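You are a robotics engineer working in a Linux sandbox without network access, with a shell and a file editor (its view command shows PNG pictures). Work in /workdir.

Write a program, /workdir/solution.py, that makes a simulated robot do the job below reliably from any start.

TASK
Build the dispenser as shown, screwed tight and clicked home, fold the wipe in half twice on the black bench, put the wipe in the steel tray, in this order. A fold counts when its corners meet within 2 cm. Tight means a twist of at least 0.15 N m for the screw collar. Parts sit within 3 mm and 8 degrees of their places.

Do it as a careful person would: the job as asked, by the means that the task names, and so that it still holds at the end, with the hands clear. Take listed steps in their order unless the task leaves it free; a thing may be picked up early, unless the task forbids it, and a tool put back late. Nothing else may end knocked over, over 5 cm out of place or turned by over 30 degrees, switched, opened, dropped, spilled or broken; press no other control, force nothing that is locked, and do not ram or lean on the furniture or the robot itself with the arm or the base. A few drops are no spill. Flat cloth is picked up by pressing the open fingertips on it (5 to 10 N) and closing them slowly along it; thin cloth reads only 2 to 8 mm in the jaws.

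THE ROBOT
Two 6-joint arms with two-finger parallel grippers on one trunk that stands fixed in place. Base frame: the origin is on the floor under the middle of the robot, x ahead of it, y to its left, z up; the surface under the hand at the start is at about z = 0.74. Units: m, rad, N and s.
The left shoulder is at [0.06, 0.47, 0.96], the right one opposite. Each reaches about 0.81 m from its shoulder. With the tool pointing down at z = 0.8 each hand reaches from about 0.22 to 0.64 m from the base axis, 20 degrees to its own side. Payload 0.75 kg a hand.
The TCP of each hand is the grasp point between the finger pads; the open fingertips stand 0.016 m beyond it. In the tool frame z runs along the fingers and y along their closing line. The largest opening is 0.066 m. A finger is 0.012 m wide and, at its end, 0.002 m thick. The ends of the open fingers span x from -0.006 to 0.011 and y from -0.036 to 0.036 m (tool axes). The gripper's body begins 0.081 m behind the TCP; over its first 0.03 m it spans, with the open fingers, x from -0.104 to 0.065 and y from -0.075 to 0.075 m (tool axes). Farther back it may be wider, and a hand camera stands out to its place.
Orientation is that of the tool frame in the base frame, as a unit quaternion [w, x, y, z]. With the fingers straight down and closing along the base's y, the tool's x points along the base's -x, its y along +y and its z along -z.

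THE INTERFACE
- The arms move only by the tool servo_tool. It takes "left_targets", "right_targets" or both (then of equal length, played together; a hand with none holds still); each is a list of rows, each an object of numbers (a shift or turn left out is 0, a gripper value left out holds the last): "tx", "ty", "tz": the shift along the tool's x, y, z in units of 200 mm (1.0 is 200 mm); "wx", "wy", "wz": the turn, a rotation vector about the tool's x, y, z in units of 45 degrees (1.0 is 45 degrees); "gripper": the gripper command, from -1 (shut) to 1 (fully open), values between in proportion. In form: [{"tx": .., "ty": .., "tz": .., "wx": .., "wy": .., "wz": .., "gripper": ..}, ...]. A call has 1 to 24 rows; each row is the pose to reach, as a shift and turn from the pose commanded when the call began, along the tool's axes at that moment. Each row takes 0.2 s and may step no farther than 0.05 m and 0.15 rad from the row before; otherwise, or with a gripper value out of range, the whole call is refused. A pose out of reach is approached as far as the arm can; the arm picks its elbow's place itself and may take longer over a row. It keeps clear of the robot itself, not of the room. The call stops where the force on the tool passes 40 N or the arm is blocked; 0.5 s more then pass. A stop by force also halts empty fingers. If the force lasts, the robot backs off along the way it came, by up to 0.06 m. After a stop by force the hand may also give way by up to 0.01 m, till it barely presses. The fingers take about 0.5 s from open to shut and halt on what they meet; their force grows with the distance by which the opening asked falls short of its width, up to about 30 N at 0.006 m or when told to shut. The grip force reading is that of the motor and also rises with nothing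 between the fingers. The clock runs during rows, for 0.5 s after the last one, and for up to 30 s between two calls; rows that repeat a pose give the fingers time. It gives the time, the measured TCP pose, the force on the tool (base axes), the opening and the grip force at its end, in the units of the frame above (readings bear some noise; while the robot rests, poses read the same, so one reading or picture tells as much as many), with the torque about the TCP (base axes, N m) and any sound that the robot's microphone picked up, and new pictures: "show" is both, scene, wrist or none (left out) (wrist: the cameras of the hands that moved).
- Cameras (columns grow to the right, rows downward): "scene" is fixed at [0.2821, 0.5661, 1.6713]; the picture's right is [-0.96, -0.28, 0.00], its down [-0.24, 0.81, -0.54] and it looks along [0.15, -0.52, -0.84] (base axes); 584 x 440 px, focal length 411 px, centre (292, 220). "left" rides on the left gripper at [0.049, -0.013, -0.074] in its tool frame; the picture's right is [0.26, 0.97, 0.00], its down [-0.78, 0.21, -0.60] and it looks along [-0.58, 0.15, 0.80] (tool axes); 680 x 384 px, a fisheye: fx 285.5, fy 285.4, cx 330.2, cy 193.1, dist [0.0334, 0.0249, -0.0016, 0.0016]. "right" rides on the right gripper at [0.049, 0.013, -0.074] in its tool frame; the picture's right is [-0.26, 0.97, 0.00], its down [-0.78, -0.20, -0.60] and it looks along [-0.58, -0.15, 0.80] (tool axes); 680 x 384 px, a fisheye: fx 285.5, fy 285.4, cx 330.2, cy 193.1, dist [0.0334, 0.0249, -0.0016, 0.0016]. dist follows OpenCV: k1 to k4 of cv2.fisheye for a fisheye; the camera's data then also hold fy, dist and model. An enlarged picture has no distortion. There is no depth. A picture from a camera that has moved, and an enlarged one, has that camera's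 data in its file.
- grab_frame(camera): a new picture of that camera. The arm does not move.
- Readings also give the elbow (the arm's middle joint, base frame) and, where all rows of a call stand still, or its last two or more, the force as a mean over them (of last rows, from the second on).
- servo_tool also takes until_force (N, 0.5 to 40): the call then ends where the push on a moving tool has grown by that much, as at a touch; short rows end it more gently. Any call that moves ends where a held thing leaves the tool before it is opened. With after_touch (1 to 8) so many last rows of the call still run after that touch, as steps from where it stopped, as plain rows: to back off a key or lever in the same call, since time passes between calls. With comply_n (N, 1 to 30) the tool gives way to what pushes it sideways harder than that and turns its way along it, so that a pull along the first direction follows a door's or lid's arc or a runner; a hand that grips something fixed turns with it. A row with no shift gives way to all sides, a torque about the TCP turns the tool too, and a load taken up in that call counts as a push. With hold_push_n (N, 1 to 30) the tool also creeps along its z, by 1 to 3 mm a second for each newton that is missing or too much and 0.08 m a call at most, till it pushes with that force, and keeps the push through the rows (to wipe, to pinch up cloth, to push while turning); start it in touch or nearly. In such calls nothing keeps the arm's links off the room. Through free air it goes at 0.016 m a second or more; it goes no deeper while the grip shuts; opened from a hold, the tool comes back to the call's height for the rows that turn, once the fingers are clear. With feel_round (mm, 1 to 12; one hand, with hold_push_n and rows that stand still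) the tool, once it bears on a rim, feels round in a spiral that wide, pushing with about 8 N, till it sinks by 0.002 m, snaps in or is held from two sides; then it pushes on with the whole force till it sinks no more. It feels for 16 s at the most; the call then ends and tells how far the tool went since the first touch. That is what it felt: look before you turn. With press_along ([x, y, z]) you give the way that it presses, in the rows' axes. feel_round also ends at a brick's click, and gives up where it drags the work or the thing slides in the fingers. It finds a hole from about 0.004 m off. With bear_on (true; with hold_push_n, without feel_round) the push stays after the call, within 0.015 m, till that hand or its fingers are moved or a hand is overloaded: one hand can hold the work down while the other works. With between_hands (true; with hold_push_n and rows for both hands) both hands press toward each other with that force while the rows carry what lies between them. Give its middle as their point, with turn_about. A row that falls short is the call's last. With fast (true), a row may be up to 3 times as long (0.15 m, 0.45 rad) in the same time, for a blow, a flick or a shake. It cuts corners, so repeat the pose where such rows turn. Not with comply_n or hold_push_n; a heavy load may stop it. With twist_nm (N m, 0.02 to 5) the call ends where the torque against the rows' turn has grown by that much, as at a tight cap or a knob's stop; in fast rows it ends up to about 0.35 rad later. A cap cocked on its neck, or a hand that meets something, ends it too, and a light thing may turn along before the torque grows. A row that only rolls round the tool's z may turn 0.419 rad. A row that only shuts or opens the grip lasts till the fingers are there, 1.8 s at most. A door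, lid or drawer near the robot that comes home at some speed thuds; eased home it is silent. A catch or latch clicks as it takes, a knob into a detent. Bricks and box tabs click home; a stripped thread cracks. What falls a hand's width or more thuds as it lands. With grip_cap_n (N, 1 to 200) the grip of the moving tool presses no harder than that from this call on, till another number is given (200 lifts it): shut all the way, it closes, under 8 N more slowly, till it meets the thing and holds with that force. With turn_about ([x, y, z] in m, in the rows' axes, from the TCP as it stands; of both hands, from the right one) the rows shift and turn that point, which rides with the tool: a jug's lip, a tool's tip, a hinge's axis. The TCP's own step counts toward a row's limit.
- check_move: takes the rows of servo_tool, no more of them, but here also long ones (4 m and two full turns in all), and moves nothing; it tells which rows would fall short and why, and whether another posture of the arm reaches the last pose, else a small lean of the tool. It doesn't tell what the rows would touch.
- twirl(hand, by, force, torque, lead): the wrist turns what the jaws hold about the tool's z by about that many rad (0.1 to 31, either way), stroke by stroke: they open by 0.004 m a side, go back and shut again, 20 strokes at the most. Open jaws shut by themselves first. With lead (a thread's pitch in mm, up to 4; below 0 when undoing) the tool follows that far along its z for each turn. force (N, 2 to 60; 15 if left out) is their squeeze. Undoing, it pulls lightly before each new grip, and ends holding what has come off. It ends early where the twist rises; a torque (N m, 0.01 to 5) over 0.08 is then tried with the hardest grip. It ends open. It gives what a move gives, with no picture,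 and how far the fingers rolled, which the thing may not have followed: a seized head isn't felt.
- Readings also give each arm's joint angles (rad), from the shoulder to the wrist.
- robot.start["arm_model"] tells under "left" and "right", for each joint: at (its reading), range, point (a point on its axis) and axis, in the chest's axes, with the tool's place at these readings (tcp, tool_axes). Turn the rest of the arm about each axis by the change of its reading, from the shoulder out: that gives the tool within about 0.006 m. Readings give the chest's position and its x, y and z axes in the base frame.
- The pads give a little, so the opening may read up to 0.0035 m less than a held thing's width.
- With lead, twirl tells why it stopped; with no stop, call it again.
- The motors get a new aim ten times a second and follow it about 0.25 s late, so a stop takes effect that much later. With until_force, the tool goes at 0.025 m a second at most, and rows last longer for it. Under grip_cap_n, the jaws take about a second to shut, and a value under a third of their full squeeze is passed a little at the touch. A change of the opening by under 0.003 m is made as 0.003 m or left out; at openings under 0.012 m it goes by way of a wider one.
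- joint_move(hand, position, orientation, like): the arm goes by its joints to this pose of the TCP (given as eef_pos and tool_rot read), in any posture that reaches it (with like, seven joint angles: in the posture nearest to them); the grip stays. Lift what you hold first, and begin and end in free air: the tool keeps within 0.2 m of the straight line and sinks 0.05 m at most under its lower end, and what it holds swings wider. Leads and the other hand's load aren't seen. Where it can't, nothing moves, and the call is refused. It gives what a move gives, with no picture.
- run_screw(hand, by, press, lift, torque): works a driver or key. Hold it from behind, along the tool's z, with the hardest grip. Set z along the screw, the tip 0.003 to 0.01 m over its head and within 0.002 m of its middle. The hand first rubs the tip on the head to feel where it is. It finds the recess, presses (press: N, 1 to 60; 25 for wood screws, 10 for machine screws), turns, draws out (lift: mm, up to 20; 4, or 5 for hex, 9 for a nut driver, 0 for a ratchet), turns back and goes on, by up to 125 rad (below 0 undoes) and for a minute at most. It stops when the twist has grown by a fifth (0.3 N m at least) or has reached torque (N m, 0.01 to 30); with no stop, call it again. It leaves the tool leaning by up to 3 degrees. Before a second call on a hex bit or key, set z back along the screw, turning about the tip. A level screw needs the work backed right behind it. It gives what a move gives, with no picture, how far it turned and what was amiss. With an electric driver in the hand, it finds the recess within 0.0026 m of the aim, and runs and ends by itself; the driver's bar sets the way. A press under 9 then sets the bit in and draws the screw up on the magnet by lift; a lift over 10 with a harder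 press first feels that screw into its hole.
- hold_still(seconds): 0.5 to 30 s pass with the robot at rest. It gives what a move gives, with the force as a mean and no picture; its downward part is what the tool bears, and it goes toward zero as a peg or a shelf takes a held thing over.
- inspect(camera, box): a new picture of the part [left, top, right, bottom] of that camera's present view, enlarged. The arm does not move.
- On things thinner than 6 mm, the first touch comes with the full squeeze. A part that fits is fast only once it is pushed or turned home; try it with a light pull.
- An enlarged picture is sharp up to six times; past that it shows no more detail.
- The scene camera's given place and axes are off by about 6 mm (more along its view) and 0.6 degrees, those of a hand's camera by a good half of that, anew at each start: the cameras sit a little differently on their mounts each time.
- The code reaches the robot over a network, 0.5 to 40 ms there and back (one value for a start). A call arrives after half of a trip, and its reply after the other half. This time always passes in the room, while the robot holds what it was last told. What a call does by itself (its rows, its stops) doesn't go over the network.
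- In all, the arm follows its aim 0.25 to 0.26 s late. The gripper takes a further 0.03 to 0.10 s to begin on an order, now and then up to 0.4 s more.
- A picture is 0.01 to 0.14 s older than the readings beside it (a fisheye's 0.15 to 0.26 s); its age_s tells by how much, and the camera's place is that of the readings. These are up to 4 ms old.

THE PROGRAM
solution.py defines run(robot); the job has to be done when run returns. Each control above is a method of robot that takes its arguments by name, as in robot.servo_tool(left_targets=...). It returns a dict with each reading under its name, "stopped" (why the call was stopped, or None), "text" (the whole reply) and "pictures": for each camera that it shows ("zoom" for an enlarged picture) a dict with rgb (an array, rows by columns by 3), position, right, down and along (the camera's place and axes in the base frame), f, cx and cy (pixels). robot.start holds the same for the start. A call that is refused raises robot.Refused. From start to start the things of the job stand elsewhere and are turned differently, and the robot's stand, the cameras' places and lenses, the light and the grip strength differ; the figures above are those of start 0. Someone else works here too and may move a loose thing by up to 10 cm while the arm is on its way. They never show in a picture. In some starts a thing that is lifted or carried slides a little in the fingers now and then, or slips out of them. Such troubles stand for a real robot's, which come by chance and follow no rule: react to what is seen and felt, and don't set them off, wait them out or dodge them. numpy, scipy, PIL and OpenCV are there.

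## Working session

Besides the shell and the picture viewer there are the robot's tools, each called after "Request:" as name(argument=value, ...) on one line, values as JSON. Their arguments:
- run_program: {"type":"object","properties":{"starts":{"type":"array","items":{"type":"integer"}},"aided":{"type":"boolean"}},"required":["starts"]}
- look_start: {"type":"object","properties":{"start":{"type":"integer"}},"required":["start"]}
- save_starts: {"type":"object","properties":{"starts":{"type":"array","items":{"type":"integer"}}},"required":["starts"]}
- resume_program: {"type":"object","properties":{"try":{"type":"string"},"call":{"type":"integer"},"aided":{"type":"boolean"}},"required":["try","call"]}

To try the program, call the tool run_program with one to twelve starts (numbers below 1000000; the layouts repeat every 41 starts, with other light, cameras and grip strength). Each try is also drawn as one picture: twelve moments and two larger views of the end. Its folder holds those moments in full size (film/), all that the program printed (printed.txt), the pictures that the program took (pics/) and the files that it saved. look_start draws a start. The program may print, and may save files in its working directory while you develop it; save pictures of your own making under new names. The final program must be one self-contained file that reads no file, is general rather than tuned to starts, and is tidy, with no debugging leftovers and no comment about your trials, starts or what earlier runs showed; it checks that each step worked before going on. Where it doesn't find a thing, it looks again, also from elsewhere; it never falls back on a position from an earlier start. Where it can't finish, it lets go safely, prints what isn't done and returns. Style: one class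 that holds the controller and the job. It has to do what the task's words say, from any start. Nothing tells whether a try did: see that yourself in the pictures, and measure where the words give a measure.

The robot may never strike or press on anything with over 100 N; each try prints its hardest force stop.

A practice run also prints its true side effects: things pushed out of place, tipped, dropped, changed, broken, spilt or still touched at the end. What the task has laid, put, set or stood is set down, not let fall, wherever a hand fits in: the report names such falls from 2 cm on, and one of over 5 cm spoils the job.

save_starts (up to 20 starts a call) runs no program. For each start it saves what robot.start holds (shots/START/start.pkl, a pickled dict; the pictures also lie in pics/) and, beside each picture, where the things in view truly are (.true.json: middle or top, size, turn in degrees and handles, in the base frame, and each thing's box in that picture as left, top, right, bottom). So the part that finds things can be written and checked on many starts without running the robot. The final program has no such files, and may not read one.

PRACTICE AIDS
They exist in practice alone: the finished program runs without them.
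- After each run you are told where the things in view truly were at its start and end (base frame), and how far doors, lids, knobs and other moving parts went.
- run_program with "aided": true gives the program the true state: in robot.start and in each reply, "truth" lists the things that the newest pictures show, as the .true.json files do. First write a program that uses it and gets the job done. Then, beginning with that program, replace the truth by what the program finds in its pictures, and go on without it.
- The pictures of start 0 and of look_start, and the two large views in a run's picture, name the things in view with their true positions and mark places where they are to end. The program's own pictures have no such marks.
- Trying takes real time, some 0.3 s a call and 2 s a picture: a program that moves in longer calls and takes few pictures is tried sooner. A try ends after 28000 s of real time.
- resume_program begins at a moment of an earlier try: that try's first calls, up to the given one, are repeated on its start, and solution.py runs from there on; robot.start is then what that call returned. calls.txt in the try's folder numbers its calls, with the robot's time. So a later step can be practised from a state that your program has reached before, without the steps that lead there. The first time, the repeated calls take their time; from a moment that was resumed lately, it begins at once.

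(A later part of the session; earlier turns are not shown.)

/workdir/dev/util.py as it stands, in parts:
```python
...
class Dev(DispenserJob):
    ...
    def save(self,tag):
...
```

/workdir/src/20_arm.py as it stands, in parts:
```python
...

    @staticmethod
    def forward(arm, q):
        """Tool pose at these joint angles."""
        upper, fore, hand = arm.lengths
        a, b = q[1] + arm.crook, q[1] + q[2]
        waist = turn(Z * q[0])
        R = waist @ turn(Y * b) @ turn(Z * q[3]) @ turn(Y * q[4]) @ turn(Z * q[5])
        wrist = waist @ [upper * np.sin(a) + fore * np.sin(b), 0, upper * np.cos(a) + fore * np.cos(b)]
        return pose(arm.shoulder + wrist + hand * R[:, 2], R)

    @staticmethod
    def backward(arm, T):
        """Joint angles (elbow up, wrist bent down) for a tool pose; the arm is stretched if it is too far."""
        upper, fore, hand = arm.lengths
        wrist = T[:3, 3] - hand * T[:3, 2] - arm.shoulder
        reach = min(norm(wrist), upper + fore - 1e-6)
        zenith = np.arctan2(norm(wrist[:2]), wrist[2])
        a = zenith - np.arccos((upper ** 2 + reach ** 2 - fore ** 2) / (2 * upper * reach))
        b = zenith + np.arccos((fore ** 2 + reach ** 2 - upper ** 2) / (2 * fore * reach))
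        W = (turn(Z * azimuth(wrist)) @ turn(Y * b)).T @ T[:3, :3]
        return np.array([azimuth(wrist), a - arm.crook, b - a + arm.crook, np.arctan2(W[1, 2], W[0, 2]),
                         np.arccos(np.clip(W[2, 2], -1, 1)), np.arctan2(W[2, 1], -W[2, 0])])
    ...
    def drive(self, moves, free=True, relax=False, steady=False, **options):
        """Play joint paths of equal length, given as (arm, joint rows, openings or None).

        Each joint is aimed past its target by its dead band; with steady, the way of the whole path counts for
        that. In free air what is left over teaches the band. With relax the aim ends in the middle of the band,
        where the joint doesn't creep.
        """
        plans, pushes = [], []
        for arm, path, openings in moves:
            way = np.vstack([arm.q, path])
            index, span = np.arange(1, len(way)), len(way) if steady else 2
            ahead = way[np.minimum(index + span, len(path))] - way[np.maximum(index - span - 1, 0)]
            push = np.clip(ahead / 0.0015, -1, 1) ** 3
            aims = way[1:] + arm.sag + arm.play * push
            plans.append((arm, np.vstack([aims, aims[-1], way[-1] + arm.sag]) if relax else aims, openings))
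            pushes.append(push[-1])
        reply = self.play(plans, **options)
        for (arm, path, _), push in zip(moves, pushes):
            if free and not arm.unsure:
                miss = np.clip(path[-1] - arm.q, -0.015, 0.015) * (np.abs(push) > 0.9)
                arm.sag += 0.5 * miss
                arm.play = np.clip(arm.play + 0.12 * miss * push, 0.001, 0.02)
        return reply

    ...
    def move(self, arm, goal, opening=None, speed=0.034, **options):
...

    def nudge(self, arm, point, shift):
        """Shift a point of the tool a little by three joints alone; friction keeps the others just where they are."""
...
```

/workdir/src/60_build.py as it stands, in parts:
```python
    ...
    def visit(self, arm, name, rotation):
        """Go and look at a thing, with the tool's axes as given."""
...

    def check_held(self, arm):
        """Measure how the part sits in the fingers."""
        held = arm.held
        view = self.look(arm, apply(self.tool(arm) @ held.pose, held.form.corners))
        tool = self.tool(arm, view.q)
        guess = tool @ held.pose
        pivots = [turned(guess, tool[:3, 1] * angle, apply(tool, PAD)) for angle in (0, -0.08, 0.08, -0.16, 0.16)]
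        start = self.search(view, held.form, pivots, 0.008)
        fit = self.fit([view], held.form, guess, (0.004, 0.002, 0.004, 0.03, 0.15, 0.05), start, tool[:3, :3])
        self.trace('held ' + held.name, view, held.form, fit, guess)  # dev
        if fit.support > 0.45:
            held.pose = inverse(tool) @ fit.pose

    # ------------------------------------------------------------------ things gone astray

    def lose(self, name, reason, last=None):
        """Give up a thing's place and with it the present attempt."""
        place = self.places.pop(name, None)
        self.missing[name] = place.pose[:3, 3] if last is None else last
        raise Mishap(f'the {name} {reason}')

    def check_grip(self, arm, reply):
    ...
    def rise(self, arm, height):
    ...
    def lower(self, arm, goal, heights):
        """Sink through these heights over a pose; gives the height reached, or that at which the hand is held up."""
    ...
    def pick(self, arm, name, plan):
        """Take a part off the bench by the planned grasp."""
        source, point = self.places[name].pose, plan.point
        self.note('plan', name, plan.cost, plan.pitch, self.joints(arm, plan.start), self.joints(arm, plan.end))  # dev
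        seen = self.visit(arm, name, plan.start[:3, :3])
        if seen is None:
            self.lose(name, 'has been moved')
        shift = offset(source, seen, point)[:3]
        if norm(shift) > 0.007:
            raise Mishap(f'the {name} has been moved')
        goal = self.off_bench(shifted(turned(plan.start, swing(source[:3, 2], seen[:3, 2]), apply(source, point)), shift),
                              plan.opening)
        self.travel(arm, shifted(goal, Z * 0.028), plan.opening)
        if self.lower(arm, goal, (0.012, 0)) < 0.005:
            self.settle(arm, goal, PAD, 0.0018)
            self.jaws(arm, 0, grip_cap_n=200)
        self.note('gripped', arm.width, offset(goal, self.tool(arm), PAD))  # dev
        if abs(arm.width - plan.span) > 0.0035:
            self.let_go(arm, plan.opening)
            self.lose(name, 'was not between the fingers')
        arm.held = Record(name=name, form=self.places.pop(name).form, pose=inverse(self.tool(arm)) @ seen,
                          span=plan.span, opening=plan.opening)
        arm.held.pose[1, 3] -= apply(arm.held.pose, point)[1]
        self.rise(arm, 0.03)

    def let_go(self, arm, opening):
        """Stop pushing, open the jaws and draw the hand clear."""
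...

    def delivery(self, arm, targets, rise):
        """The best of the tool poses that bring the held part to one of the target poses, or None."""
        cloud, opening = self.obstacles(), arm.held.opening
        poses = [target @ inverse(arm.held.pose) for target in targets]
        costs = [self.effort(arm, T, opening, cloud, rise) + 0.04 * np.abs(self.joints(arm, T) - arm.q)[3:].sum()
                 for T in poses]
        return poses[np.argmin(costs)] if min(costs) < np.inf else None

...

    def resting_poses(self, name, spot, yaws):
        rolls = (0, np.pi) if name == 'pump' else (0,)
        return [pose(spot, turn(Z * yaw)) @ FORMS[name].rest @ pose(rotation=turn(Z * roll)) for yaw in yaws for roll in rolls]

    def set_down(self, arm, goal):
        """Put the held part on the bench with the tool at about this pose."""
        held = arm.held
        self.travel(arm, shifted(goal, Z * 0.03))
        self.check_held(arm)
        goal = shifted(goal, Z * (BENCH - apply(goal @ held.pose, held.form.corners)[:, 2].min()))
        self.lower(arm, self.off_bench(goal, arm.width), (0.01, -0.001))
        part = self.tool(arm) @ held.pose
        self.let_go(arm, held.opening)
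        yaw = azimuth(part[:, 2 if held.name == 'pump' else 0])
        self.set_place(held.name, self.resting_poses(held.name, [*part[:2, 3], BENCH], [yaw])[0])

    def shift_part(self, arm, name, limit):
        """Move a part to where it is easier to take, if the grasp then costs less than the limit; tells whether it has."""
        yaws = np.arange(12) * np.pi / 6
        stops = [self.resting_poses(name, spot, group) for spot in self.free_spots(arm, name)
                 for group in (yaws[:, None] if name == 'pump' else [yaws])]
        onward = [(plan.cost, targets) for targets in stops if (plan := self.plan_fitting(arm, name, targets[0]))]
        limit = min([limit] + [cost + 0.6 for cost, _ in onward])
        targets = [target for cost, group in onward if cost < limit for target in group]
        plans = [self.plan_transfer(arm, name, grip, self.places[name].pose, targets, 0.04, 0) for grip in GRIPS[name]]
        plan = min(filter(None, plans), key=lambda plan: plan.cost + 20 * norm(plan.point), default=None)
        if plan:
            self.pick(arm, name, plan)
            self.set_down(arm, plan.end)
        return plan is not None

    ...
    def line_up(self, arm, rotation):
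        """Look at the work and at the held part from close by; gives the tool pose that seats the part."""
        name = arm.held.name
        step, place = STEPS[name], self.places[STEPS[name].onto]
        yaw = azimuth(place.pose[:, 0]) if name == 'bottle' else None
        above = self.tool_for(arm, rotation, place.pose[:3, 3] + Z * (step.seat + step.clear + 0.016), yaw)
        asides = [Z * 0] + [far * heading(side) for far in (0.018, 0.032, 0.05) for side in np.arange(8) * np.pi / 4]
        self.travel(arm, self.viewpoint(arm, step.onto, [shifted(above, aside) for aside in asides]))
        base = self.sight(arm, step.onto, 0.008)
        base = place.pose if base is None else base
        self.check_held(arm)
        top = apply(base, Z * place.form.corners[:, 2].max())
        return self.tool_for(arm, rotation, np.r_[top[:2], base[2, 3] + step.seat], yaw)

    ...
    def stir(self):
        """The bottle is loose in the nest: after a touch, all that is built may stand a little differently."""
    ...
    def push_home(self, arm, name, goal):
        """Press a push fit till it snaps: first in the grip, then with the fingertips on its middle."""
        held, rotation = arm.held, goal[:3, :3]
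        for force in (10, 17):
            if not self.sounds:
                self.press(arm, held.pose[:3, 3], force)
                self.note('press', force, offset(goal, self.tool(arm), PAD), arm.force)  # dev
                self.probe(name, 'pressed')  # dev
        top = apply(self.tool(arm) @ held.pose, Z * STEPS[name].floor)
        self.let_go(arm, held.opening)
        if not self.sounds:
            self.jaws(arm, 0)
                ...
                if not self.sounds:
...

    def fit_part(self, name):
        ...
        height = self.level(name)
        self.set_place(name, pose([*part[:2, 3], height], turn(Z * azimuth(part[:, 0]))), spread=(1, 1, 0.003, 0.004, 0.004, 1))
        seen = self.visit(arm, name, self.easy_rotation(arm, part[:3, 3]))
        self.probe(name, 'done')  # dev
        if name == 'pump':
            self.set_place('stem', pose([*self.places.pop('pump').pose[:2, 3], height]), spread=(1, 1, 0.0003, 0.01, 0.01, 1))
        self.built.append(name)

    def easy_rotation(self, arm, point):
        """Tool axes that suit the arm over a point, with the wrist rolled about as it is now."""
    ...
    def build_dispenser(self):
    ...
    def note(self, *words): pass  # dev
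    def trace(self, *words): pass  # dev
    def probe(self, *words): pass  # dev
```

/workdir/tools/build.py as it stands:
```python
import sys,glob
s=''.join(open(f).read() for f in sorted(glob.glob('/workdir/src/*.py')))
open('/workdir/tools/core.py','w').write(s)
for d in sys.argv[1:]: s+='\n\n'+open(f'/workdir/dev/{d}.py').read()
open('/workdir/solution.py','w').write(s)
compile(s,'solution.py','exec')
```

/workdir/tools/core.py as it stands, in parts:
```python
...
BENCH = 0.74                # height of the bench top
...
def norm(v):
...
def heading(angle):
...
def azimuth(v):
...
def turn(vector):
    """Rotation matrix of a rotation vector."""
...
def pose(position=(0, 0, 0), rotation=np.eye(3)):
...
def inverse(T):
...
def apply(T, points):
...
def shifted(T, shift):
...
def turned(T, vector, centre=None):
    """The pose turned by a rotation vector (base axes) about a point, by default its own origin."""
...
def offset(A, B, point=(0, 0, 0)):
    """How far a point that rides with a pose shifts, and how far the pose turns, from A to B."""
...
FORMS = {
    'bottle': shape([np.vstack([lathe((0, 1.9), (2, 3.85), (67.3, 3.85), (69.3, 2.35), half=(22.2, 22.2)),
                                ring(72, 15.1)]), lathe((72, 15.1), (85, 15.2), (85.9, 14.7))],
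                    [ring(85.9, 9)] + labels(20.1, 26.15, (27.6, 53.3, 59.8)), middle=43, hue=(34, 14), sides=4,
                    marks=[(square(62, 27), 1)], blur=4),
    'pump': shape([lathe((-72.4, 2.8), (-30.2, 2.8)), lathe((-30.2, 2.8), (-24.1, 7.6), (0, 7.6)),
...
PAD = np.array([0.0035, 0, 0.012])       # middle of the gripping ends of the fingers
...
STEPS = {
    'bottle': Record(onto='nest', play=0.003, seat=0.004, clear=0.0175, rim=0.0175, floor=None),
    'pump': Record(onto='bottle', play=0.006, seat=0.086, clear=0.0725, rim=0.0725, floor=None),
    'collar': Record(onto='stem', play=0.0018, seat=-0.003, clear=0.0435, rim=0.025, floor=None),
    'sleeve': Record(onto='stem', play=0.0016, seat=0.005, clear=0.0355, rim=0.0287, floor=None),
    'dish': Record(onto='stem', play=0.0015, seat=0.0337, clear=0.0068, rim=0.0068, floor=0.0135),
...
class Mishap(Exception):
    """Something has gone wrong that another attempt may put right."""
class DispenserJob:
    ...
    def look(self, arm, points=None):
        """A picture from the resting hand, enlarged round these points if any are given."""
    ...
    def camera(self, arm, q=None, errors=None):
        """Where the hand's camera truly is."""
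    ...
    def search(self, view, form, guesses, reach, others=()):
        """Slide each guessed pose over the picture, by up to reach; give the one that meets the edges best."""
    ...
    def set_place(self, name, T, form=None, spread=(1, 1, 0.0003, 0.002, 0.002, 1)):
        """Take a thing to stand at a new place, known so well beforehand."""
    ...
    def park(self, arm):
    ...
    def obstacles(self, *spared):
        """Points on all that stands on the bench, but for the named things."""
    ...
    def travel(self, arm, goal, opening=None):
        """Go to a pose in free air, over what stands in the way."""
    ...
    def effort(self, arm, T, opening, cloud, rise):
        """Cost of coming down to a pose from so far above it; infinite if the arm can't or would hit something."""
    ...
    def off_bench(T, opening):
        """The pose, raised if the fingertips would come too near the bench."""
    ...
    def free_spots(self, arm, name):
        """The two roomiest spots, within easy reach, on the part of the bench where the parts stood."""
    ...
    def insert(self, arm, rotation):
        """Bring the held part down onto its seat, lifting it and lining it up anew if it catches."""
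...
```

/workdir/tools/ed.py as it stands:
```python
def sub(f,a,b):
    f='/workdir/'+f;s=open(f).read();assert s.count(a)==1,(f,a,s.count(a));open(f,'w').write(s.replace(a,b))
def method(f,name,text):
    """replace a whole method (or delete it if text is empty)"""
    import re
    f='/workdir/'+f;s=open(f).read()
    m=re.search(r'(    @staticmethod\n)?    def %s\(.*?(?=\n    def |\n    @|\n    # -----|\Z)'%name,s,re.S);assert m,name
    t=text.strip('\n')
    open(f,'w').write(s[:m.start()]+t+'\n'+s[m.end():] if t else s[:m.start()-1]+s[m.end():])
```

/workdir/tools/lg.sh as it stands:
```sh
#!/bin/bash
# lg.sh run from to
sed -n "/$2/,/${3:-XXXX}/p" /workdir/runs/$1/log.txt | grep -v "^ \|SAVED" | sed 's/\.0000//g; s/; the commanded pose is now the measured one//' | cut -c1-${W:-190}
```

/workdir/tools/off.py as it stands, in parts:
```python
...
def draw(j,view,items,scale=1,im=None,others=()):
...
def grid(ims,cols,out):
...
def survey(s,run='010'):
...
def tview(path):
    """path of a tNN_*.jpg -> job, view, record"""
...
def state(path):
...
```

View /workdir/tmp/a.png

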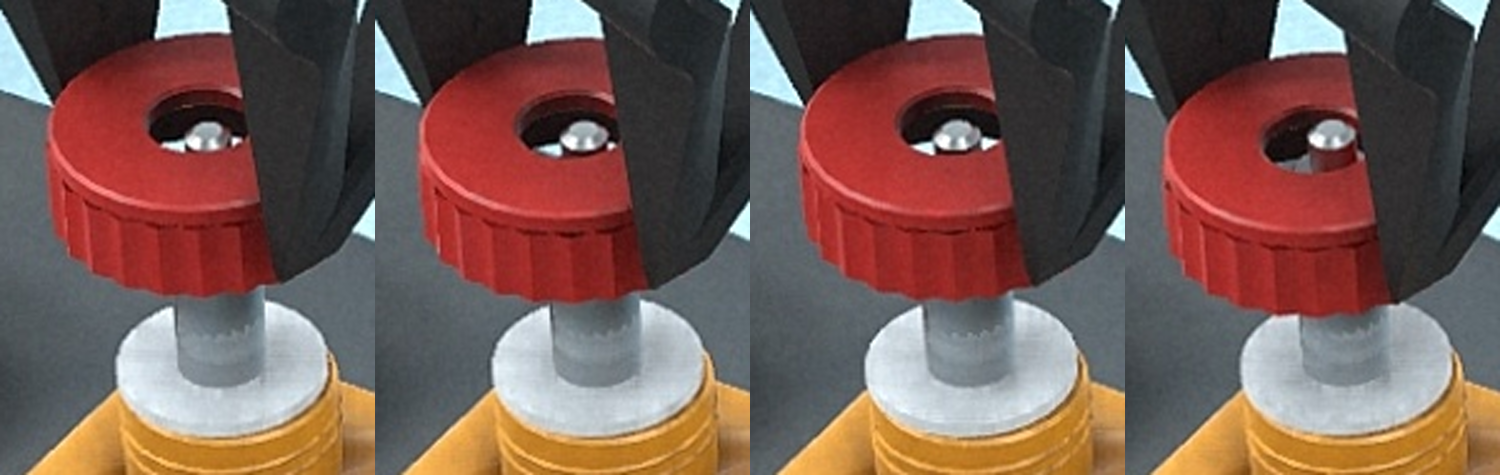

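```bash
cd /workdir && python - <<'E'
import re,glob,numpy as np
for f in sorted(glob.glob('runs/01[123]_*/log.txt')):
    first=False
    for l in open(f):
        if 'gripped' in l:first=True
        m=re.search(r'held (\w+) sup (\S+) n \d+ \[(.*?)\]',l)
        if m and first:
            first=False;a=np.array([float(x) for x in m[3].split()])
            if np.linalg.norm(a[:3])>2.6 or abs(a[3:]).max()>70 or float(m[2])<0.6:print(f[5:17],m[1],m[2],a)
E
W=150 tools/lg.sh 013_start1 "plan pump" "plan bottle" | head -16;  grep "sight pump\|locate pump" runs/013_start1/log.txt | cut -c1-150; ls runs/013_start1/t*pump*
```

```text
011_start19/ sleeve 0.81 [  2.3  -1.2  -0.  -96.7   5.2  37.9]
013_start14/ pump 0.94 [  1.2   0.4  -2.3 -42.9  24.8   0.9]
013_start14/ cover 0.99 [ 1.3 -2.7  1.5  2.6  1.5 10.8]
013_start16/ cover 0.70 [ -0.1  -2.1   1.6 -13.3   2.    1.6]
013_start43/ dish 0.94 [  1.5   2.1   0.8 -12.6 -19.5  24.3]
013_start5/l pump 0.92 [ -0.8  -0.9  -3.5 -33.8  18.3  -5.8]
013_start53/ dish 0.86 [ 1.4  3.7 -0.6  2.   1.6  7.2]
48 74s plan pump 0.9140 -1.5708 [-0.723  0.935  1.091  0.187  0.995 -0.554] [-0.584  0.62   1.73  -0.011  0.941  2.664]
51 109s sight pump sup 0.92 n 123 [-0.1  0.2 -0.1 -1.3 -6.4  3.4] at [0.509 0.115 0.752] #0
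53 113s lower 0.0120 [ 0.2  0.1 12.2] 3.4000
54 114s lower 0 [ 1.   0.5 -0.2] 3.5000
54 114s settle [-1.  -0.5  0.2]
55 115s gripped 0.0136 [ 0.5  0.4 -0.4  1.9 -2.1  2.6]
60 125s held pump sup 0.85 n 78 [ 0.6 -0.2 -0.1  0.2 -6.3 -0.5] at [0.407 0.239 0.779] #1
61 127s lower 0.0100 [ 1.9 -2.2 13.7] 7
62 128s lower -0.0010 [ 4.  -3.3  5.8] 7.3000
65 131s plan bottle 0.3028 0 [-0.325  0.426  1.795  0.094  0.933  2.095] [-0.547  0.549  1.562  0.094  1.044  2.618]
103 184s plan pump 2.7415 0.8727 [-0.959  0.506  2.121  1.185  0.657 -1.736] [-0.898  0.511  1.85   1.223  0.998  0.999]
107 194s sight pump sup 0.14 n 83 [-13.4   4.2  -0.2   0.   -0.1   9. ] at [0.397 0.241 0.752] #9
107 194s MISHAP the pump has been moved
116 207s locate pump 1.2654 [0.387 0.25  0.755]
116 207s plan pump 2.9905 0.8727 [-0.975  0.557  2.006  0.945  0.844 -1.816] [-0.898  0.511  1.85   1.223  0.998  0.999]
119 213s sight pump sup 0.23 n 88 [-7.9 -4.1 -0.9  1.6 -4.9  4.2] at [0.394 0.25  0.751] #10
48 74s locate pump 1.4642 [0.522 0.111 0.754]
51 109s sight pump sup 0.92 n 123 [-0.1  0.2 -0.1 -1.3 -6.4  3.4] at [0.509 0.115 0.752] #0
107 194s sight pump sup 0.14 n 83 [-13.4   4.2  -0.2   0.   -0.1   9. ] at [0.397 0.241 0.752] #9
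116 207s locate pump 1.2654 [0.387 0.25  0.755]
119 213s sight pump sup 0.23 n 88 [-7.9 -4.1 -0.9  1.6 -4.9  4.2] at [0.394 0.25  0.751] #10
128 227s locate pump 1.2285 [0.387 0.25  0.755]
131 233s sight pump sup 0.19 n 108 [-2.2  7.3  0.8  0.6 -1.   6.3] at [0.4   0.262 0.753] #11
140 246s locate pump 1.2423 [0.387 0.25  0.755]
143 252s sight pump sup 0.30 n 89 [-9.1 -3.2 -0.9  0.8 -2.4  5.9] at [0.393 0.251 0.751] #12
152 266s locate pump 1.2212 [0.388 0.25  0.755]
155 272s sight pump sup 0.17 n 100 [  5.5  10.4   1.   -0.3   0.6 -10.5] at [0.409 0.265 0.753] #13
164 285s locate pump 1.2395 [0.387 0.25  0.755]
167 292s sight pump sup 0.22 n 88 [-9.1 -3.9 -0.1 -0.1  1.1 26. ] at [0.393 0.251 0.752] #14
runs/013_start1/t00_sight_pump.jpg
runs/013_start1/t01_held_pump.jpg
runs/013_start1/t09_sight_pump.jpg
runs/013_start1/t10_sight_pump.jpg
runs/013_start1/t11_sight_pump.jpg
runs/013_start1/t12_sight_pump.jpg
runs/013_start1/t13_sight_pump.jpg
runs/013_start1/t14_sight_pump.jpg
```

```bash
cd /workdir && python tools/mont.py tmp/a.png 3 0.55 runs/013_start1/t01_*.jpg runs/013_start1/t09_*.jpg runs/013_start1/t11_*.jpg; python - <<'E'
import sys;sys.path.insert(0,'/workdir/tools')
from off import *
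j=state('/workdir/runs/013_start1/state_survey.pkl')
for k,p in j.places.items():print(k,p.pose[:3,3])
print(j.free_spots(j.left,'pump'))
E
```

```text
corner 0 [ 0.578  -0.2072  0.74  ]
corner 1 [0.5926 0.0948 0.7399]
corner 2 [0.2892 0.1137 0.74  ]
corner 3 [ 0.2757 -0.1867  0.74  ]
leaflet [0.774  0.2112 0.74  ]
bottle [0.4651 0.3502 0.74  ]
collar [0.5969 0.164  0.74  ]
sleeve [0.3811 0.3627 0.74  ]
cover [0.3274 0.2623 0.74  ]
stand [0.5913 0.3835 0.74  ]
nest [0.4701 0.2397 0.7402]
dish [0.4472 0.432  0.7401]
pump [0.5248 0.1125 0.7541]
tray [ 0.4609 -0.34    0.7396]
[array([0.57, 0.28, 0.74]), array([0.39, 0.24, 0.74])]
```

View /workdir/tmp/a.png

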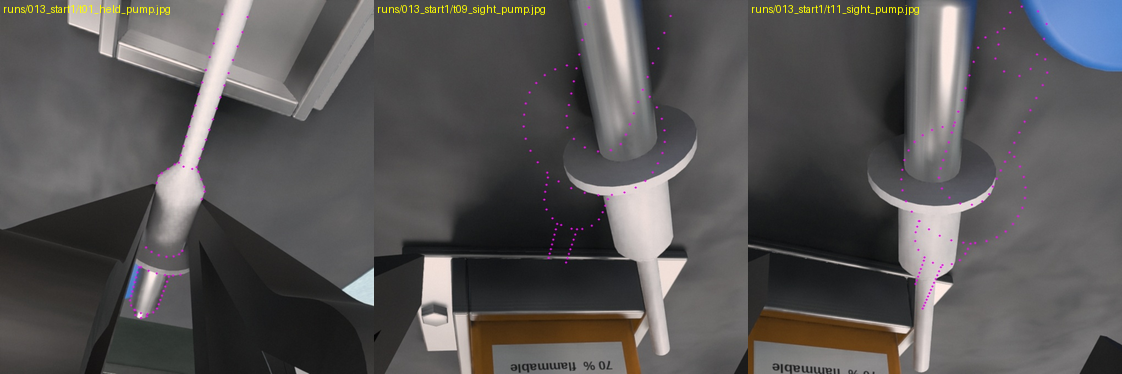

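```bash
cd /workdir
cat > tmp/ed1.py <<'E'
import sys;sys.path.insert(0,'/workdir/tools')
from ed import *
A='src/20_arm.py';B='src/60_build.py'
sub(A,"arm.sag += 0.5 * miss","arm.sag += miss * [0.4, 0.4, 0.4, 0.3, 0.2, 0.3]")
sub(A,"arm.play + 0.12 * miss * push, 0.001, 0.02)","arm.play + 0.08 * miss * push, 0.001, 0.02)")
method(A,'settle','''
    @staticmethod
    def slant(arm, point):
        """The way that a point goes, for each unit of depth, when the shoulder alone lowers it."""
        lever = point - arm.shoulder
        return heading(azimuth(lever)) * lever[2] / norm(lever[:2]) - Z

    def settle(self, arm, goal, point, tolerance):
        """Bring a point of the tool, which is near its place, right there."""
        slant = self.slant(arm, apply(goal, point))
        for _ in range(7):
            miss = offset(self.tool(arm), goal, point)[:3]
            aside = miss + slant * miss[2]
            self.note('settle', aside[:2], miss[2] * 1000)  # dev
            if norm(aside) < tolerance and abs(miss[2]) < 0.0018:
                break
            if norm(aside) < 0.0035:
                self.nudge(arm, point, miss if abs(miss[2]) > 0.0012 else aside)
            else:
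                self.move(arm, goal, speed=0.015, relax=True)
''')
method(B,'check_held','''
    def check_held(self, arm):
        """Measure how the part sits in the fingers; tells whether it could be made out."""
        held = arm.held
        view = self.look(arm, apply(self.tool(arm) @ held.pose, held.form.corners))
        tool = self.tool(arm, view.q)
        guess, pivot = tool @ held.pose, apply(tool, PAD)
        best = Record(support=0.45, pose=None)
        for spin in (0, -0.1, 0.1, -0.2, 0.2, -0.3, 0.3) if held.form.sides > 1 else (0,):
            for tilt in (0, -0.2, 0.2, -0.4, 0.4):
                if best.support < 0.8:
                    spun = turned(guess, guess[:3, 2] * spin)
                    tries = [turned(spun, tool[:3, 1] * (tilt + more), pivot) for more in (0, -0.07, 0.07)]
                    start = self.search(view, held.form, tries, 0.01)
                    fit = self.fit([view], held.form, guess, (0.004, 0.002, 0.004, 0.05, 0.15, 0.1), start, tool[:3, :3])
                    best = max(best, fit, key=lambda each: each.support)
        self.trace('held ' + held.name, view, held.form, fit if best.pose is None else best, guess)  # dev
        if best.pose is not None:
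            held.pose = inverse(tool) @ best.pose
        return best.pose is not None
''')
sub(B,"""        arm.held.pose[1, 3] -= apply(arm.held.pose, point)[1]
        self.rise(arm, 0.03)""","""        arm.held.pose[1, 3] -= apply(arm.held.pose, point)[1]
        self.rise(arm, 0.03 + STEPS[name].clear * (seen[2, 3] > BENCH + 0.06))""")
method(B,'delivery','')
method(B,'resting_poses','''
    def resting_poses(self, name, spot, yaws):
        """Poses in which a part lies on a spot of the bench, with room round it."""
        form, near = FORMS[name], cKDTree(self.obstacles(name)[:, :2])
        centred = shifted(form.rest, -apply(form.rest, form.middle) * [1, 1, 0])
        poses = [pose(spot, turn(Z * yaw)) @ centred @ pose(rotation=turn(Z * roll))
                 for yaw in yaws for roll in ((0, np.pi) if name == 'pump' else (0,))]
        return [T for T in poses if near.query(apply(T, form.skin)[:, :2])[0].min() > 0.02]
''')
method(B,'set_down','''
    def set_down(self, arm, goal):
        """Put the held part on the bench with the tool at about this pose."""
        held = arm.held
        self.travel(arm, shifted(goal, Z * 0.03))
        self.check_held(arm)
        goal = shifted(goal, Z * (BENCH - apply(goal @ held.pose, held.form.corners)[:, 2].min()))
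        self.lower(arm, self.off_bench(goal, arm.width), (0.01, -0.001))
        part = self.tool(arm) @ held.pose
        self.let_go(arm, held.opening)
        yaw = azimuth(part[:, 2 if held.name == 'pump' else 0])
        self.set_place(held.name, pose([*part[:2, 3], BENCH], turn(Z * yaw)) @ held.form.rest)

    def put_aside(self, arm):
        """Set the held part down where there is room."""
        held, cloud = arm.held, self.obstacles()
        poses = [target @ inverse(held.pose) for spot in self.free_spots(arm, held.name)
                 for target in self.resting_poses(held.name, spot, np.arange(12) * np.pi / 6)] + [held.source]
        self.set_down(arm, min(poses, key=lambda T: min(self.effort(arm, self.off_bench(T, held.opening), held.opening, cloud, 0.04), 50)
                               + norm((T - held.source)[:3, 3])))
''')
sub(B,"span=plan.span, opening=plan.opening)\n        arm.held.pose[1","span=plan.span, opening=plan.opening, source=goal)\n        arm.held.pose[1")
sub(B,"for targets in stops if (plan :=","for targets in stops if targets and (plan :=")
sub(B,'''gives the tool pose that seats the part."""''','''gives the tool pose that seats the part, or None."""''')
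sub(B,"""        self.check_held(arm)
        top = apply(base""","""        if not self.check_held(arm):
            return None
        top = apply(base""")
method(B,'insert','''
    def enter(self, arm, goal):
        """Ease the held part past the edge on which it may catch; tells whether it has got past."""
        step = STEPS[arm.held.name]
        nose = apply(arm.held.pose, Z * arm.held.form.corners[:, 2].min())
        slant = self.slant(arm, apply(goal, nose) + Z * step.rim)
        ready = shifted(goal, Z * step.rim - slant * 0.004)
        self.move(arm, ready, speed=0.008, relax=True)
        self.settle(arm, ready, nose, step.play / 3)
        self.before = offset(ready, self.tool(arm), nose)[:3]  # dev
        for _ in range(3):
            depth = step.rim - offset(goal, self.tool(arm), nose)[2]
            if depth < 0.004:
                self.nudge(arm, nose, slant * max(0.0045 - depth, 0.003))
        depth = step.rim - offset(goal, self.tool(arm), nose)[2]
        self.after = offset(shifted(goal, Z * step.rim + slant * depth), self.tool(arm), nose)[:3], depth  # dev
        self.note('entered', depth * 1000, self.before + slant * self.before[2], self.after[0], arm.force[2])  # dev
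        if depth > 0.0025 and step.floor:
            return self.check_held(arm) and (self.tool(arm) @ arm.held.pose)[2, 2] > np.cos(0.07)
        return depth > 0.0025

    def insert(self, arm, rotation):
        """Bring the held part down onto its seat, lifting it and lining it up anew if it catches."""
        name = arm.held.name
        step = STEPS[name]
        for attempt in range(14):
            goal = self.line_up(arm, turn(Z * 0.13 * np.sin(2 * attempt)) @ rotation)
            if goal is None:
                break
            goal = shifted(goal, heading(2.4 * attempt) * 0.0005 * np.sqrt(max(0, attempt - 2)))
            above = shifted(goal, Z * (step.clear + 0.014))
            self.travel(arm, above)
            if self.enter(arm, goal) and self.lower(arm, goal, np.arange(-0.002, step.rim - 0.008, 0.015)[::-1]) < 0.0045:
                return goal
            self.probe(name, 'caught')  # dev
            self.move(arm, above, speed=0.008, free=False)
            self.stir()
        self.put_aside(arm)
        raise Mishap(f'the {name} would not go on')
''')
s=open('/workdir/'+B).read().replace("if not self.sounds:","if 'snap' not in self.sounds:");open('/workdir/'+B,'w').write(s)
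sub(B,"""        self.set_place(name, pose([*part[:2, 3], height], turn(Z * azimuth(part[:, 0]))), spread=(1, 1, 0.003, 0.004, 0.004, 1))
        seen = self.visit(arm, name, self.easy_rotation(arm, part[:3, 3]))
        self.probe(name, 'done')  # dev
        if name == 'pump':
            self.set_place('stem', pose([*self.places.pop('pump').pose[:2, 3], height]), spread=(1, 1, 0.0003, 0.01, 0.01, 1))
        self.built.append(name)
""","""        self.set_place(name, pose([*part[:2, 3], height], turn(Z * azimuth(part[:, 0]))), spread=(1, 1, 0.004, 0.05, 0.05, 1))
        seen = self.visit(arm, name, self.easy_rotation(arm, part[:3, 3]))
        self.probe(name, 'done')  # dev
        if step.floor:
            if 'snap' not in self.sounds:
                raise Mishap(f'the {name} has not snapped home')
        elif seen is None:
            self.lose(name, 'has not stayed in its place')
        elif seen[2, 3] > height + 0.005 or seen[2, 2] < np.cos(0.13):
            raise Mishap(f'the {name} is not right down')
        part = self.places.pop(name).pose
        self.set_place('stem' if name == 'pump' else name, pose([*part[:2, 3], height], turn(Z * azimuth(part[:, 0]))),
                       spread=(1, 1, 0.002 if name == 'collar' else 0.0005, 0.006, 0.006, 1))
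        self.built.append(name)
""")
E
python tmp/ed1.py && cat > dev/peck1.py <<'E'
class Peck(Dev):
    rec=[]
    def insert(self,arm,rotation):
        name=arm.held.name;step=STEPS[name];rng=np.random.default_rng(len(self.rec))
        for k in range({'bottle':5,'pump':0,'collar':5,'sleeve':5,'dish':6,'cover':10}[name]*(not any(r['name']==name for r in self.rec))):
            yaw=rng.uniform(-0.25,0.25);goal=self.line_up(arm,turn(Z*yaw)@rotation)
            if goal is None:break
            e=np.r_[rng.normal(0,step.play*0.3,2),0];goal=shifted(goal,e);above=shifted(goal,Z*(step.clear+0.014))
            self.travel(arm,above);ok=self.enter(arm,goal)
            self.rec.append(dict(name=name,e=e,yaw=yaw,ok=bool(ok),before=self.before,after=self.after,az=azimuth(goal[:3,3]-arm.shoulder),cam=azimuth(goal[:3,3]-self.camera(arm)[:3,3]),slant=self.slant(arm,goal[:3,3]),tilt=np.arccos((self.tool(arm)@arm.held.pose)[2,2]),f=arm.force[2]))
            pickle.dump(self.rec,open('pecks.pkl','wb'))
            self.move(arm,above,speed=0.008,free=False);self.stir()
        return Dev.insert(self,arm,rotation)
def run(robot):
    j=Peck(robot)
    try:
        j.survey();j.note('errors',j.left.errors,j.right.errors);j.save('survey')
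        j.build_dispenser();j.park(j.left)
    except Exception:j.note(traceback.format_exc());print(traceback.format_exc()[-200:])
E
python tools/build.py util peck1 && export OMP_NUM_THREADS=1 OPENBLAS_NUM_THREADS=1 && cat > tmp/e5.py <<'E'
import sys,glob;sys.path.insert(0,'tools')
from off import *
ims=[]
for f in ['runs/013_start19/t04_held_bottle.jpg','runs/013_start19/t12_held_bottle.jpg']+sorted(glob.glob('runs/013_start47/*held_cover.jpg'))[-1:]:
    j,v,t=tview(f);name=f.split('_')[-1][:-4];L=j.left;L.q=v.q
    L.held=Record(name=name,form=FORMS[name],pose=inverse(j.tool(L))@t['guess']);j.look=lambda *a:v
    j.trace=lambda tag,view,form,fit,guess:print(tag,fit.support,offset(guess,fit.pose,form.middle))
    t0=time.time();print(j.check_held(L),time.time()-t0);ims.append(draw(j,v,[(FORMS[name],j.tool(L)@L.held.pose)],0.6))
grid(ims,3,'tmp/a.png')
j=state('runs/013_start1/state_survey.pkl');L=j.left
for sp in j.free_spots(L,'pump'):print(sp,len(j.resting_poses('pump',sp,np.arange(12)*np.pi/6)))
E
python tmp/e5.py; cat tmp/p1.py
```

```text
held bottle 0.7421383647798742 [-0.0012  0.0001  0.0006  0.0118  0.0327 -0.1041]
True 1.9887266159057617
held bottle 0.7476340694006309 [-0.0056  0.0006  0.0004 -0.0095  0.1686 -0.1899]
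True 1.6111679077148438
held cover 0.9606299212598425 [-0.     -0.     -0.      0.0139  0.014  -0.0214]
True 0.02313065528869629
[0.57 0.28 0.74] 16
[0.39 0.24 0.74] 4
import sys;sys.path.insert(0,'tools')
from off import *
np.set_printoptions(precision=2)
def world(s):
    j=job(f'runs/010_start{s}/start.pkl');W=pickle.load(open(f'tmp/world{s}.pkl','rb'))
    for a,e in zip(j.arms,W['errors']):a.errors[:]=e
    for n,T in W['places'].items():j.set_place(n,T,FORMS[n.split()[0]])
    j.ground = faces(np.array([place.pose[:2, 3] for name, place in j.places.items() if name in (*STEPS, 'nest', 'stand')]));return j
if __name__=='__main__':
  for s in (list(map(int,sys.argv[1:])) or STARTS):
    j=world(s);L=j.left;o=[]
    def pick(arm,n,p):o.append('SHIFT %.1f p%.0f to %s'%(p.cost,np.degrees(p.pitch),p.end[:2,3]));j.set_place(n,p.end@inverse(p.start)@j.places[n].pose)
    j.pick=pick;j.set_down=lambda *a:None
    t0=time.time();j.lay_out();o.append('%.0fs'%(time.time()-t0))
    for n,st in STEPS.items():
        t0=time.time();seats=j.seats(n);p=j.plan_fitting(L,n)
        if not(p and p.cost<5) and j.shift_part(L,n,p.cost-2 if p else np.inf):p=j.plan_fitting(L,n)
        o.append('%s %s %.0fs'%(n[:4],p and '%.1f p%.0f'%(p.cost,np.degrees(p.pitch)),time.time()-t0));j.set_place(n,seats[0])
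        if n=='pump':j.set_place('stem',j.places.pop(n).pose)
        if n=='collar':a,R=j.plan_stroke(L);o.append('stroke %.1f %.0f'%(a,np.degrees(np.arccos(-R[2,2]))))
    print(s,' | '.join(o))
```

View /workdir/tmp/a.png

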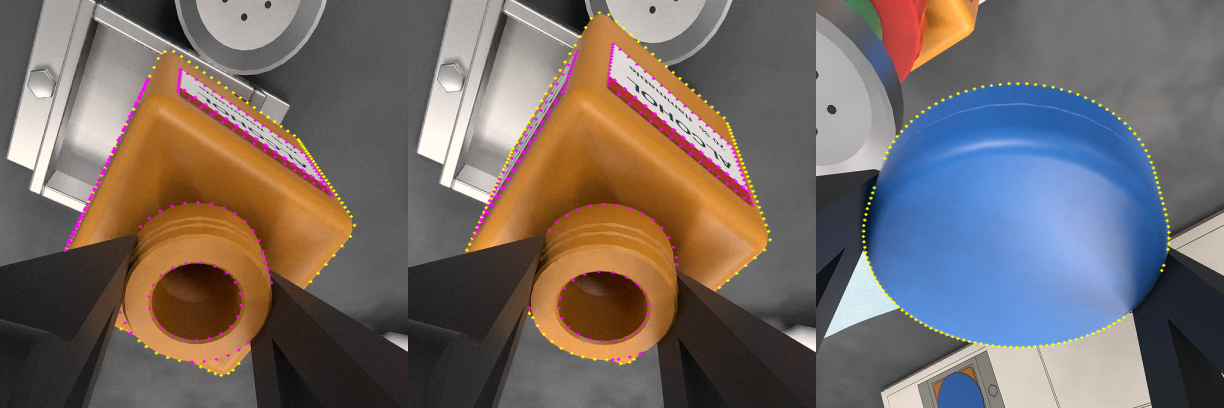

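Request:
run_program(starts=[1,5,13,19,47,51], aided=true)

```text
start 1: the program ran to its end; ended at 1118 s after 826 calls; force stops 0; side effects: none; picture: runs/017_start1/film.png
truly, at the start (base frame, m): dispenser bottle middle [0.46, 0.356, 0.783], turned -137.0 degrees; dispenser pump middle [0.506, 0.121, 0.752], turned 75.0 degrees; travel lock sleeve middle [0.376, 0.367, 0.752], turned -98.0 degrees; screw collar middle [0.593, 0.171, 0.747], turned 10.0 degrees; pump dish middle [0.441, 0.437, 0.75], turned 75.0 degrees; dust cover middle [0.323, 0.267, 0.747], turned -163.0 degrees; wipe middle [0.436, -0.044, 0.74], its own corners [[0.286, 0.12, 0.741], [0.273, -0.183, 0.741], [0.577, -0.201, 0.741], [0.589, 0.101, 0.741]], 100% lying open; black bench top [0.602, 0.0, 0.74], turned -90.0 degrees; tray top [0.46, -0.335, 0.744], turned -90.0 degrees; pump stand middle [0.585, 0.39, 0.779], turned -90.0 degrees; steel tray middle [0.46, -0.335, 0.751], turned -90.0 degrees; dispenser leaflet middle [0.77, 0.227, 0.873], turned -81.0 degrees
truly, at the end (base frame, m): dispenser bottle middle [0.465, 0.245, 0.787], turned -179.0 degrees; dispenser pump middle [0.465, 0.246, 0.814], turned 94.0 degrees; travel lock sleeve middle [0.466, 0.246, 0.848], turned -106.0 degrees; screw collar middle [0.465, 0.245, 0.828], turned -1.0 degrees; pump dish middle [0.465, 0.246, 0.874], turned 52.0 degrees; dust cover middle [0.465, 0.246, 0.885], turned -160.0 degrees; wipe middle [0.436, -0.044, 0.74], its own corners [[0.286, 0.12, 0.741], [0.273, -0.183, 0.741], [0.577, -0.201, 0.741], [0.589, 0.101, 0.741]], 100% lying open; black bench top [0.602, 0.0, 0.74], turned -90.0 degrees; tray top [0.46, -0.335, 0.744], turned -90.0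 degrees; steel tray middle [0.46, -0.335, 0.751], turned -90.0 degrees; pump stand middle [0.585, 0.39, 0.779], turned -90.0 degrees
Trying again: the pump has been moved.
Trying again: the collar has been moved.

start 5: the program ran to its end; ended at 1102 s after 838 calls; force stops 0; side effects: none; picture: runs/017_start5/film.png
truly, at the start (base frame, m): dispenser bottle middle [0.329, 0.372, 0.783], turned -122.0 degrees; dispenser pump middle [0.407, 0.229, 0.752], turned 114.0 degrees; travel lock sleeve middle [0.506, 0.435, 0.752], turned -59.0 degrees; screw collar middle [0.55, 0.349, 0.747], turned -7.0 degrees; pump dish middle [0.59, 0.232, 0.75], turned -10.0 degrees; dust cover middle [0.525, 0.525, 0.747], turned 112.0 degrees; wipe middle [0.513, 0.013, 0.74], its own corners [[0.36, 0.174, 0.741], [0.353, -0.129, 0.741], [0.657, -0.141, 0.741], [0.663, 0.161, 0.741]], 100% lying open; black bench top [0.602, 0.05, 0.74], turned -90.0 degrees; tray top [0.46, -0.285, 0.744], turned -90.0 degrees; pump stand middle [0.585, 0.44, 0.779], turned -90.0 degrees; steel tray middle [0.46, -0.285, 0.751], turned -90.0 degrees; dispenser leaflet middle [0.79, 0.221, 0.873], turned -92.0 degrees
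truly, at the end (base frame, m): dispenser bottle middle [0.465, 0.295, 0.787], turned -91.0 degrees; dispenser pump middle [0.465, 0.295, 0.814], turned 145.0 degrees; travel lock sleeve middle [0.466, 0.295, 0.848], turned -83.0 degrees; screw collar middle [0.465, 0.295, 0.828], turned -34.0 degrees; pump dish middle [0.465, 0.295, 0.874], turned -19.0 degrees; dust cover middle [0.465, 0.295, 0.885], turned 101.0 degrees; wipe middle [0.513, 0.013, 0.74], its own corners [[0.36, 0.174, 0.741], [0.353, -0.129, 0.741], [0.657, -0.141, 0.741], [0.663, 0.161, 0.741]], 100% lying open; tray top [0.46, -0.285, 0.744], turned -90.0 degrees; pump stand middle [0.585, 0.44, 0.779], turned -90.0 degrees; steel tray middle [0.46, -0.285, 0.751], turned -90.0 degrees

start 13: the program ran to its end; ended at 997 s after 721 calls; force stops 0; side effects: none; picture: runs/017_start13/film.png
truly, at the start (base frame, m): dispenser bottle middle [0.567, 0.309, 0.783], turned 61.0 degrees; dispenser pump middle [0.657, 0.096, 0.752], turned 50.0 degrees; travel lock sleeve middle [0.425, 0.389, 0.752], turned 105.0 degrees; screw collar middle [0.656, 0.394, 0.747], turned 179.0 degrees; pump dish middle [0.446, 0.088, 0.75], turned -73.0 degrees; dust cover middle [0.434, 0.177, 0.747], turned -101.0 degrees; wipe middle [0.525, -0.128, 0.74], its own corners [[0.361, 0.021, 0.741], [0.376, -0.281, 0.741], [0.68, -0.271, 0.741], [0.664, 0.031, 0.741]], 100% lying open; black bench top [0.702, -0.1, 0.74], turned -90.0 degrees; tray top [0.56, -0.435, 0.744], turned -90.0 degrees; brass thumb nut middle [0.515, 0.915, 0.748], turned -90.0 degrees; plug-in silencer middle [0.65, 0.812, 0.766], turned -90.0 degrees; suction cup middle [0.65, 0.856, 0.768], turned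 -90.0 degrees; suction cup middle [0.65, 0.902, 0.768], turned -90.0 degrees
truly, at the end (base frame, m): dispenser bottle middle [0.564, 0.146, 0.787], turned 90.0 degrees; travel lock sleeve middle [0.564, 0.145, 0.848], turned 17.0 degrees; screw collar middle [0.564, 0.146, 0.828], turned 129.0 degrees; pump dish middle [0.565, 0.145, 0.874], turned -101.0 degrees; dust cover middle [0.565, 0.145, 0.885], turned -151.0 degrees; wipe middle [0.525, -0.128, 0.74], its own corners [[0.361, 0.021, 0.741], [0.376, -0.281, 0.741], [0.68, -0.271, 0.741], [0.664, 0.031, 0.741]], 100% lying open; black bench top [0.702, -0.1, 0.74], turned -90.0 degrees; tray top [0.56, -0.435, 0.744], turned -90.0 degrees; steel tray middle [0.56, -0.435, 0.751], turned -90.0 degrees; pump stand middle [0.685, 0.29, 0.779], turned -90.0 degrees

start 19: the program ran to its end; ended at 990 s after 749 calls; force stops 0; side effects: none; picture: runs/017_start19/film.png
truly, at the start (base frame, m): dispenser bottle middle [0.361, 0.34, 0.783], turned -123.0 degrees; dispenser pump middle [0.552, 0.399, 0.752], turned -162.0 degrees; travel lock sleeve middle [0.66, 0.157, 0.752], turned 83.0 degrees; screw collar middle [0.471, 0.376, 0.747], turned -37.0 degrees; pump dish middle [0.46, 0.258, 0.75], turned -101.0 degrees; dust cover middle [0.647, 0.241, 0.747], turned 76.0 degrees; wipe middle [0.525, -0.056, 0.74], its own corners [[0.366, 0.099, 0.741], [0.37, -0.204, 0.741], [0.674, -0.205, 0.741], [0.67, 0.098, 0.741]], 100% lying open; black bench top [0.652, 0.0, 0.74], turned -90.0 degrees; pump stand middle [0.635, 0.39, 0.779], turned -90.0 degrees
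truly, at the end (base frame, m): dispenser bottle middle [0.516, 0.244, 0.787], turned -91.0 degrees; dispenser pump middle [0.516, 0.243, 0.814], turned 125.0 degrees; travel lock sleeve middle [0.516, 0.243, 0.848], turned 37.0 degrees; screw collar middle [0.516, 0.244, 0.828], turned -71.0 degrees; pump dish middle [0.516, 0.243, 0.874], turned -88.0 degrees; dust cover middle [0.516, 0.243, 0.885], turned 64.0 degrees; wipe middle [0.525, -0.056, 0.74], its own corners [[0.366, 0.099, 0.741], [0.37, -0.204, 0.741], [0.674, -0.205, 0.741], [0.67, 0.098, 0.741]], 100% lying open; tray top [0.51, -0.335, 0.744], turned -90.0 degrees; steel tray middle [0.51, -0.335, 0.751], turned -90.0 degrees; pump stand middle [0.635, 0.39, 0.779], turned -90.0 degrees

start 47: the program ran to its end; ended at 963 s after 708 calls; force stops 0; side effects: none; picture: runs/017_start47/film.png
truly, at the start (base frame, m): dispenser bottle middle [0.418, 0.241, 0.783], turned 115.0 degrees; dispenser pump middle [0.494, 0.151, 0.753], turned -109.0 degrees; travel lock sleeve middle [0.506, 0.009, 0.752], turned 94.0 degrees; screw collar middle [0.525, 0.301, 0.747], turned -146.0 degrees; pump dish middle [0.373, 0.335, 0.75], turned -58.0 degrees; dust cover middle [0.564, 0.165, 0.747], turned -92.0 degrees; wipe middle [0.559, -0.193, 0.74], its own corners [[0.406, -0.032, 0.741], [0.399, -0.335, 0.741], [0.702, -0.348, 0.741], [0.71, -0.045, 0.741]], 100% lying open; black bench top [0.652, -0.15, 0.74], turned -90.0 degrees; tray top [0.51, -0.485, 0.744], turned -90.0 degrees; pump stand middle [0.635, 0.24, 0.779], turned -90.0 degrees
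truly, at the end (base frame, m): dispenser bottle middle [0.516, 0.094, 0.787], turned 90.0 degrees; dispenser pump middle [0.515, 0.094, 0.814], turned -9.0 degrees; travel lock sleeve middle [0.516, 0.094, 0.848], turned 95.0 degrees; screw collar middle [0.516, 0.094, 0.828], turned 162.0 degrees; pump dish middle [0.515, 0.094, 0.874], turned -138.0 degrees; dust cover middle [0.515, 0.094, 0.885], turned -22.0 degrees; wipe middle [0.559, -0.193, 0.74], its own corners [[0.406, -0.032, 0.741], [0.399, -0.335, 0.741], [0.702, -0.348, 0.741], [0.71, -0.045, 0.741]], 100% lying open; black bench top [0.652, -0.15, 0.74], turned -90.0 degrees; tray top [0.51, -0.485, 0.744], turned -90.0 degrees; steel tray middle [0.51, -0.485, 0.751], turned -90.0 degrees; pump stand middle [0.635, 0.24, 0.779], turned -90.0 degrees; plug-in silencer middle [0.6, 0.762, 0.766], turned -90.0 degrees

start 51: the program ran to its end; ended at 1046 s after 738 calls; force stops 0; side effects: none; picture: runs/017_start51/film.png
truly, at the start (base frame, m): dispenser bottle middle [0.302, 0.476, 0.783], turned 58.0 degrees; dispenser pump middle [0.441, 0.232, 0.752], turned 129.0 degrees; travel lock sleeve middle [0.688, 0.432, 0.752], turned -8.0 degrees; screw collar middle [0.253, 0.224, 0.747], turned -118.0 degrees; pump dish middle [0.345, 0.222, 0.75], turned 172.0 degrees; dust cover middle [0.289, 0.317, 0.747], turned -14.0 degrees; wipe middle [0.459, 0.009, 0.74], its own corners [[0.304, 0.168, 0.741], [0.3, -0.134, 0.741], [0.604, -0.144, 0.741], [0.608, 0.159, 0.741]], 100% lying open; black bench top [0.552, 0.05, 0.74], turned -90.0 degrees; tray top [0.41, -0.285, 0.744], turned -90.0 degrees; pump stand middle [0.535, 0.44, 0.779], turned -90.0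 degrees; steel tray middle [0.41, -0.285, 0.751], turned -90.0 degrees
truly, at the end (base frame, m): dispenser bottle middle [0.416, 0.294, 0.787], turned 0.0 degrees; dispenser pump middle [0.416, 0.294, 0.814], turned 175.0 degrees; travel lock sleeve middle [0.416, 0.294, 0.848], turned -54.0 degrees; screw collar middle [0.416, 0.294, 0.828], turned -54.0 degrees; pump dish middle [0.345, 0.222, 0.75], turned 172.0 degrees; dust cover middle [0.289, 0.317, 0.747], turned -14.0 degrees; wipe middle [0.459, 0.009, 0.74], its own corners [[0.304, 0.168, 0.741], [0.3, -0.134, 0.741], [0.604, -0.144, 0.741], [0.608, 0.159, 0.741]], 100% lying open; black bench top [0.552, 0.05, 0.74], turned -90.0 degrees; tray top [0.41, -0.285, 0.744], turned -90.0 degrees; pump stand middle [0.535, 0.44, 0.779], turned -90.0 degrees; steel tray middle [0.41, -0.285, 0.751], turned -90.0 degrees; dispenser leaflet middle [0.747, 0.139, 0.873], turned -75.0 degrees
Trying again: the sleeve has not stayed in its place.
Trying again: the sleeve has been moved.
Trying again: the sleeve is nowhere to be seen.
Trying again: the sleeve is nowhere to be seen.
Trying again: the sleeve is nowhere to be seen.
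t(self.fit_part, name)
    ~~~~~~~~~~~~^^^^^^^^^^^^^^^^^^^^^
  File "solution.py", line 1156, in persist
    raise Unfinished(mishap) from None
<run_path>.Unfinished: the sleeve is nowhere to be seen
```

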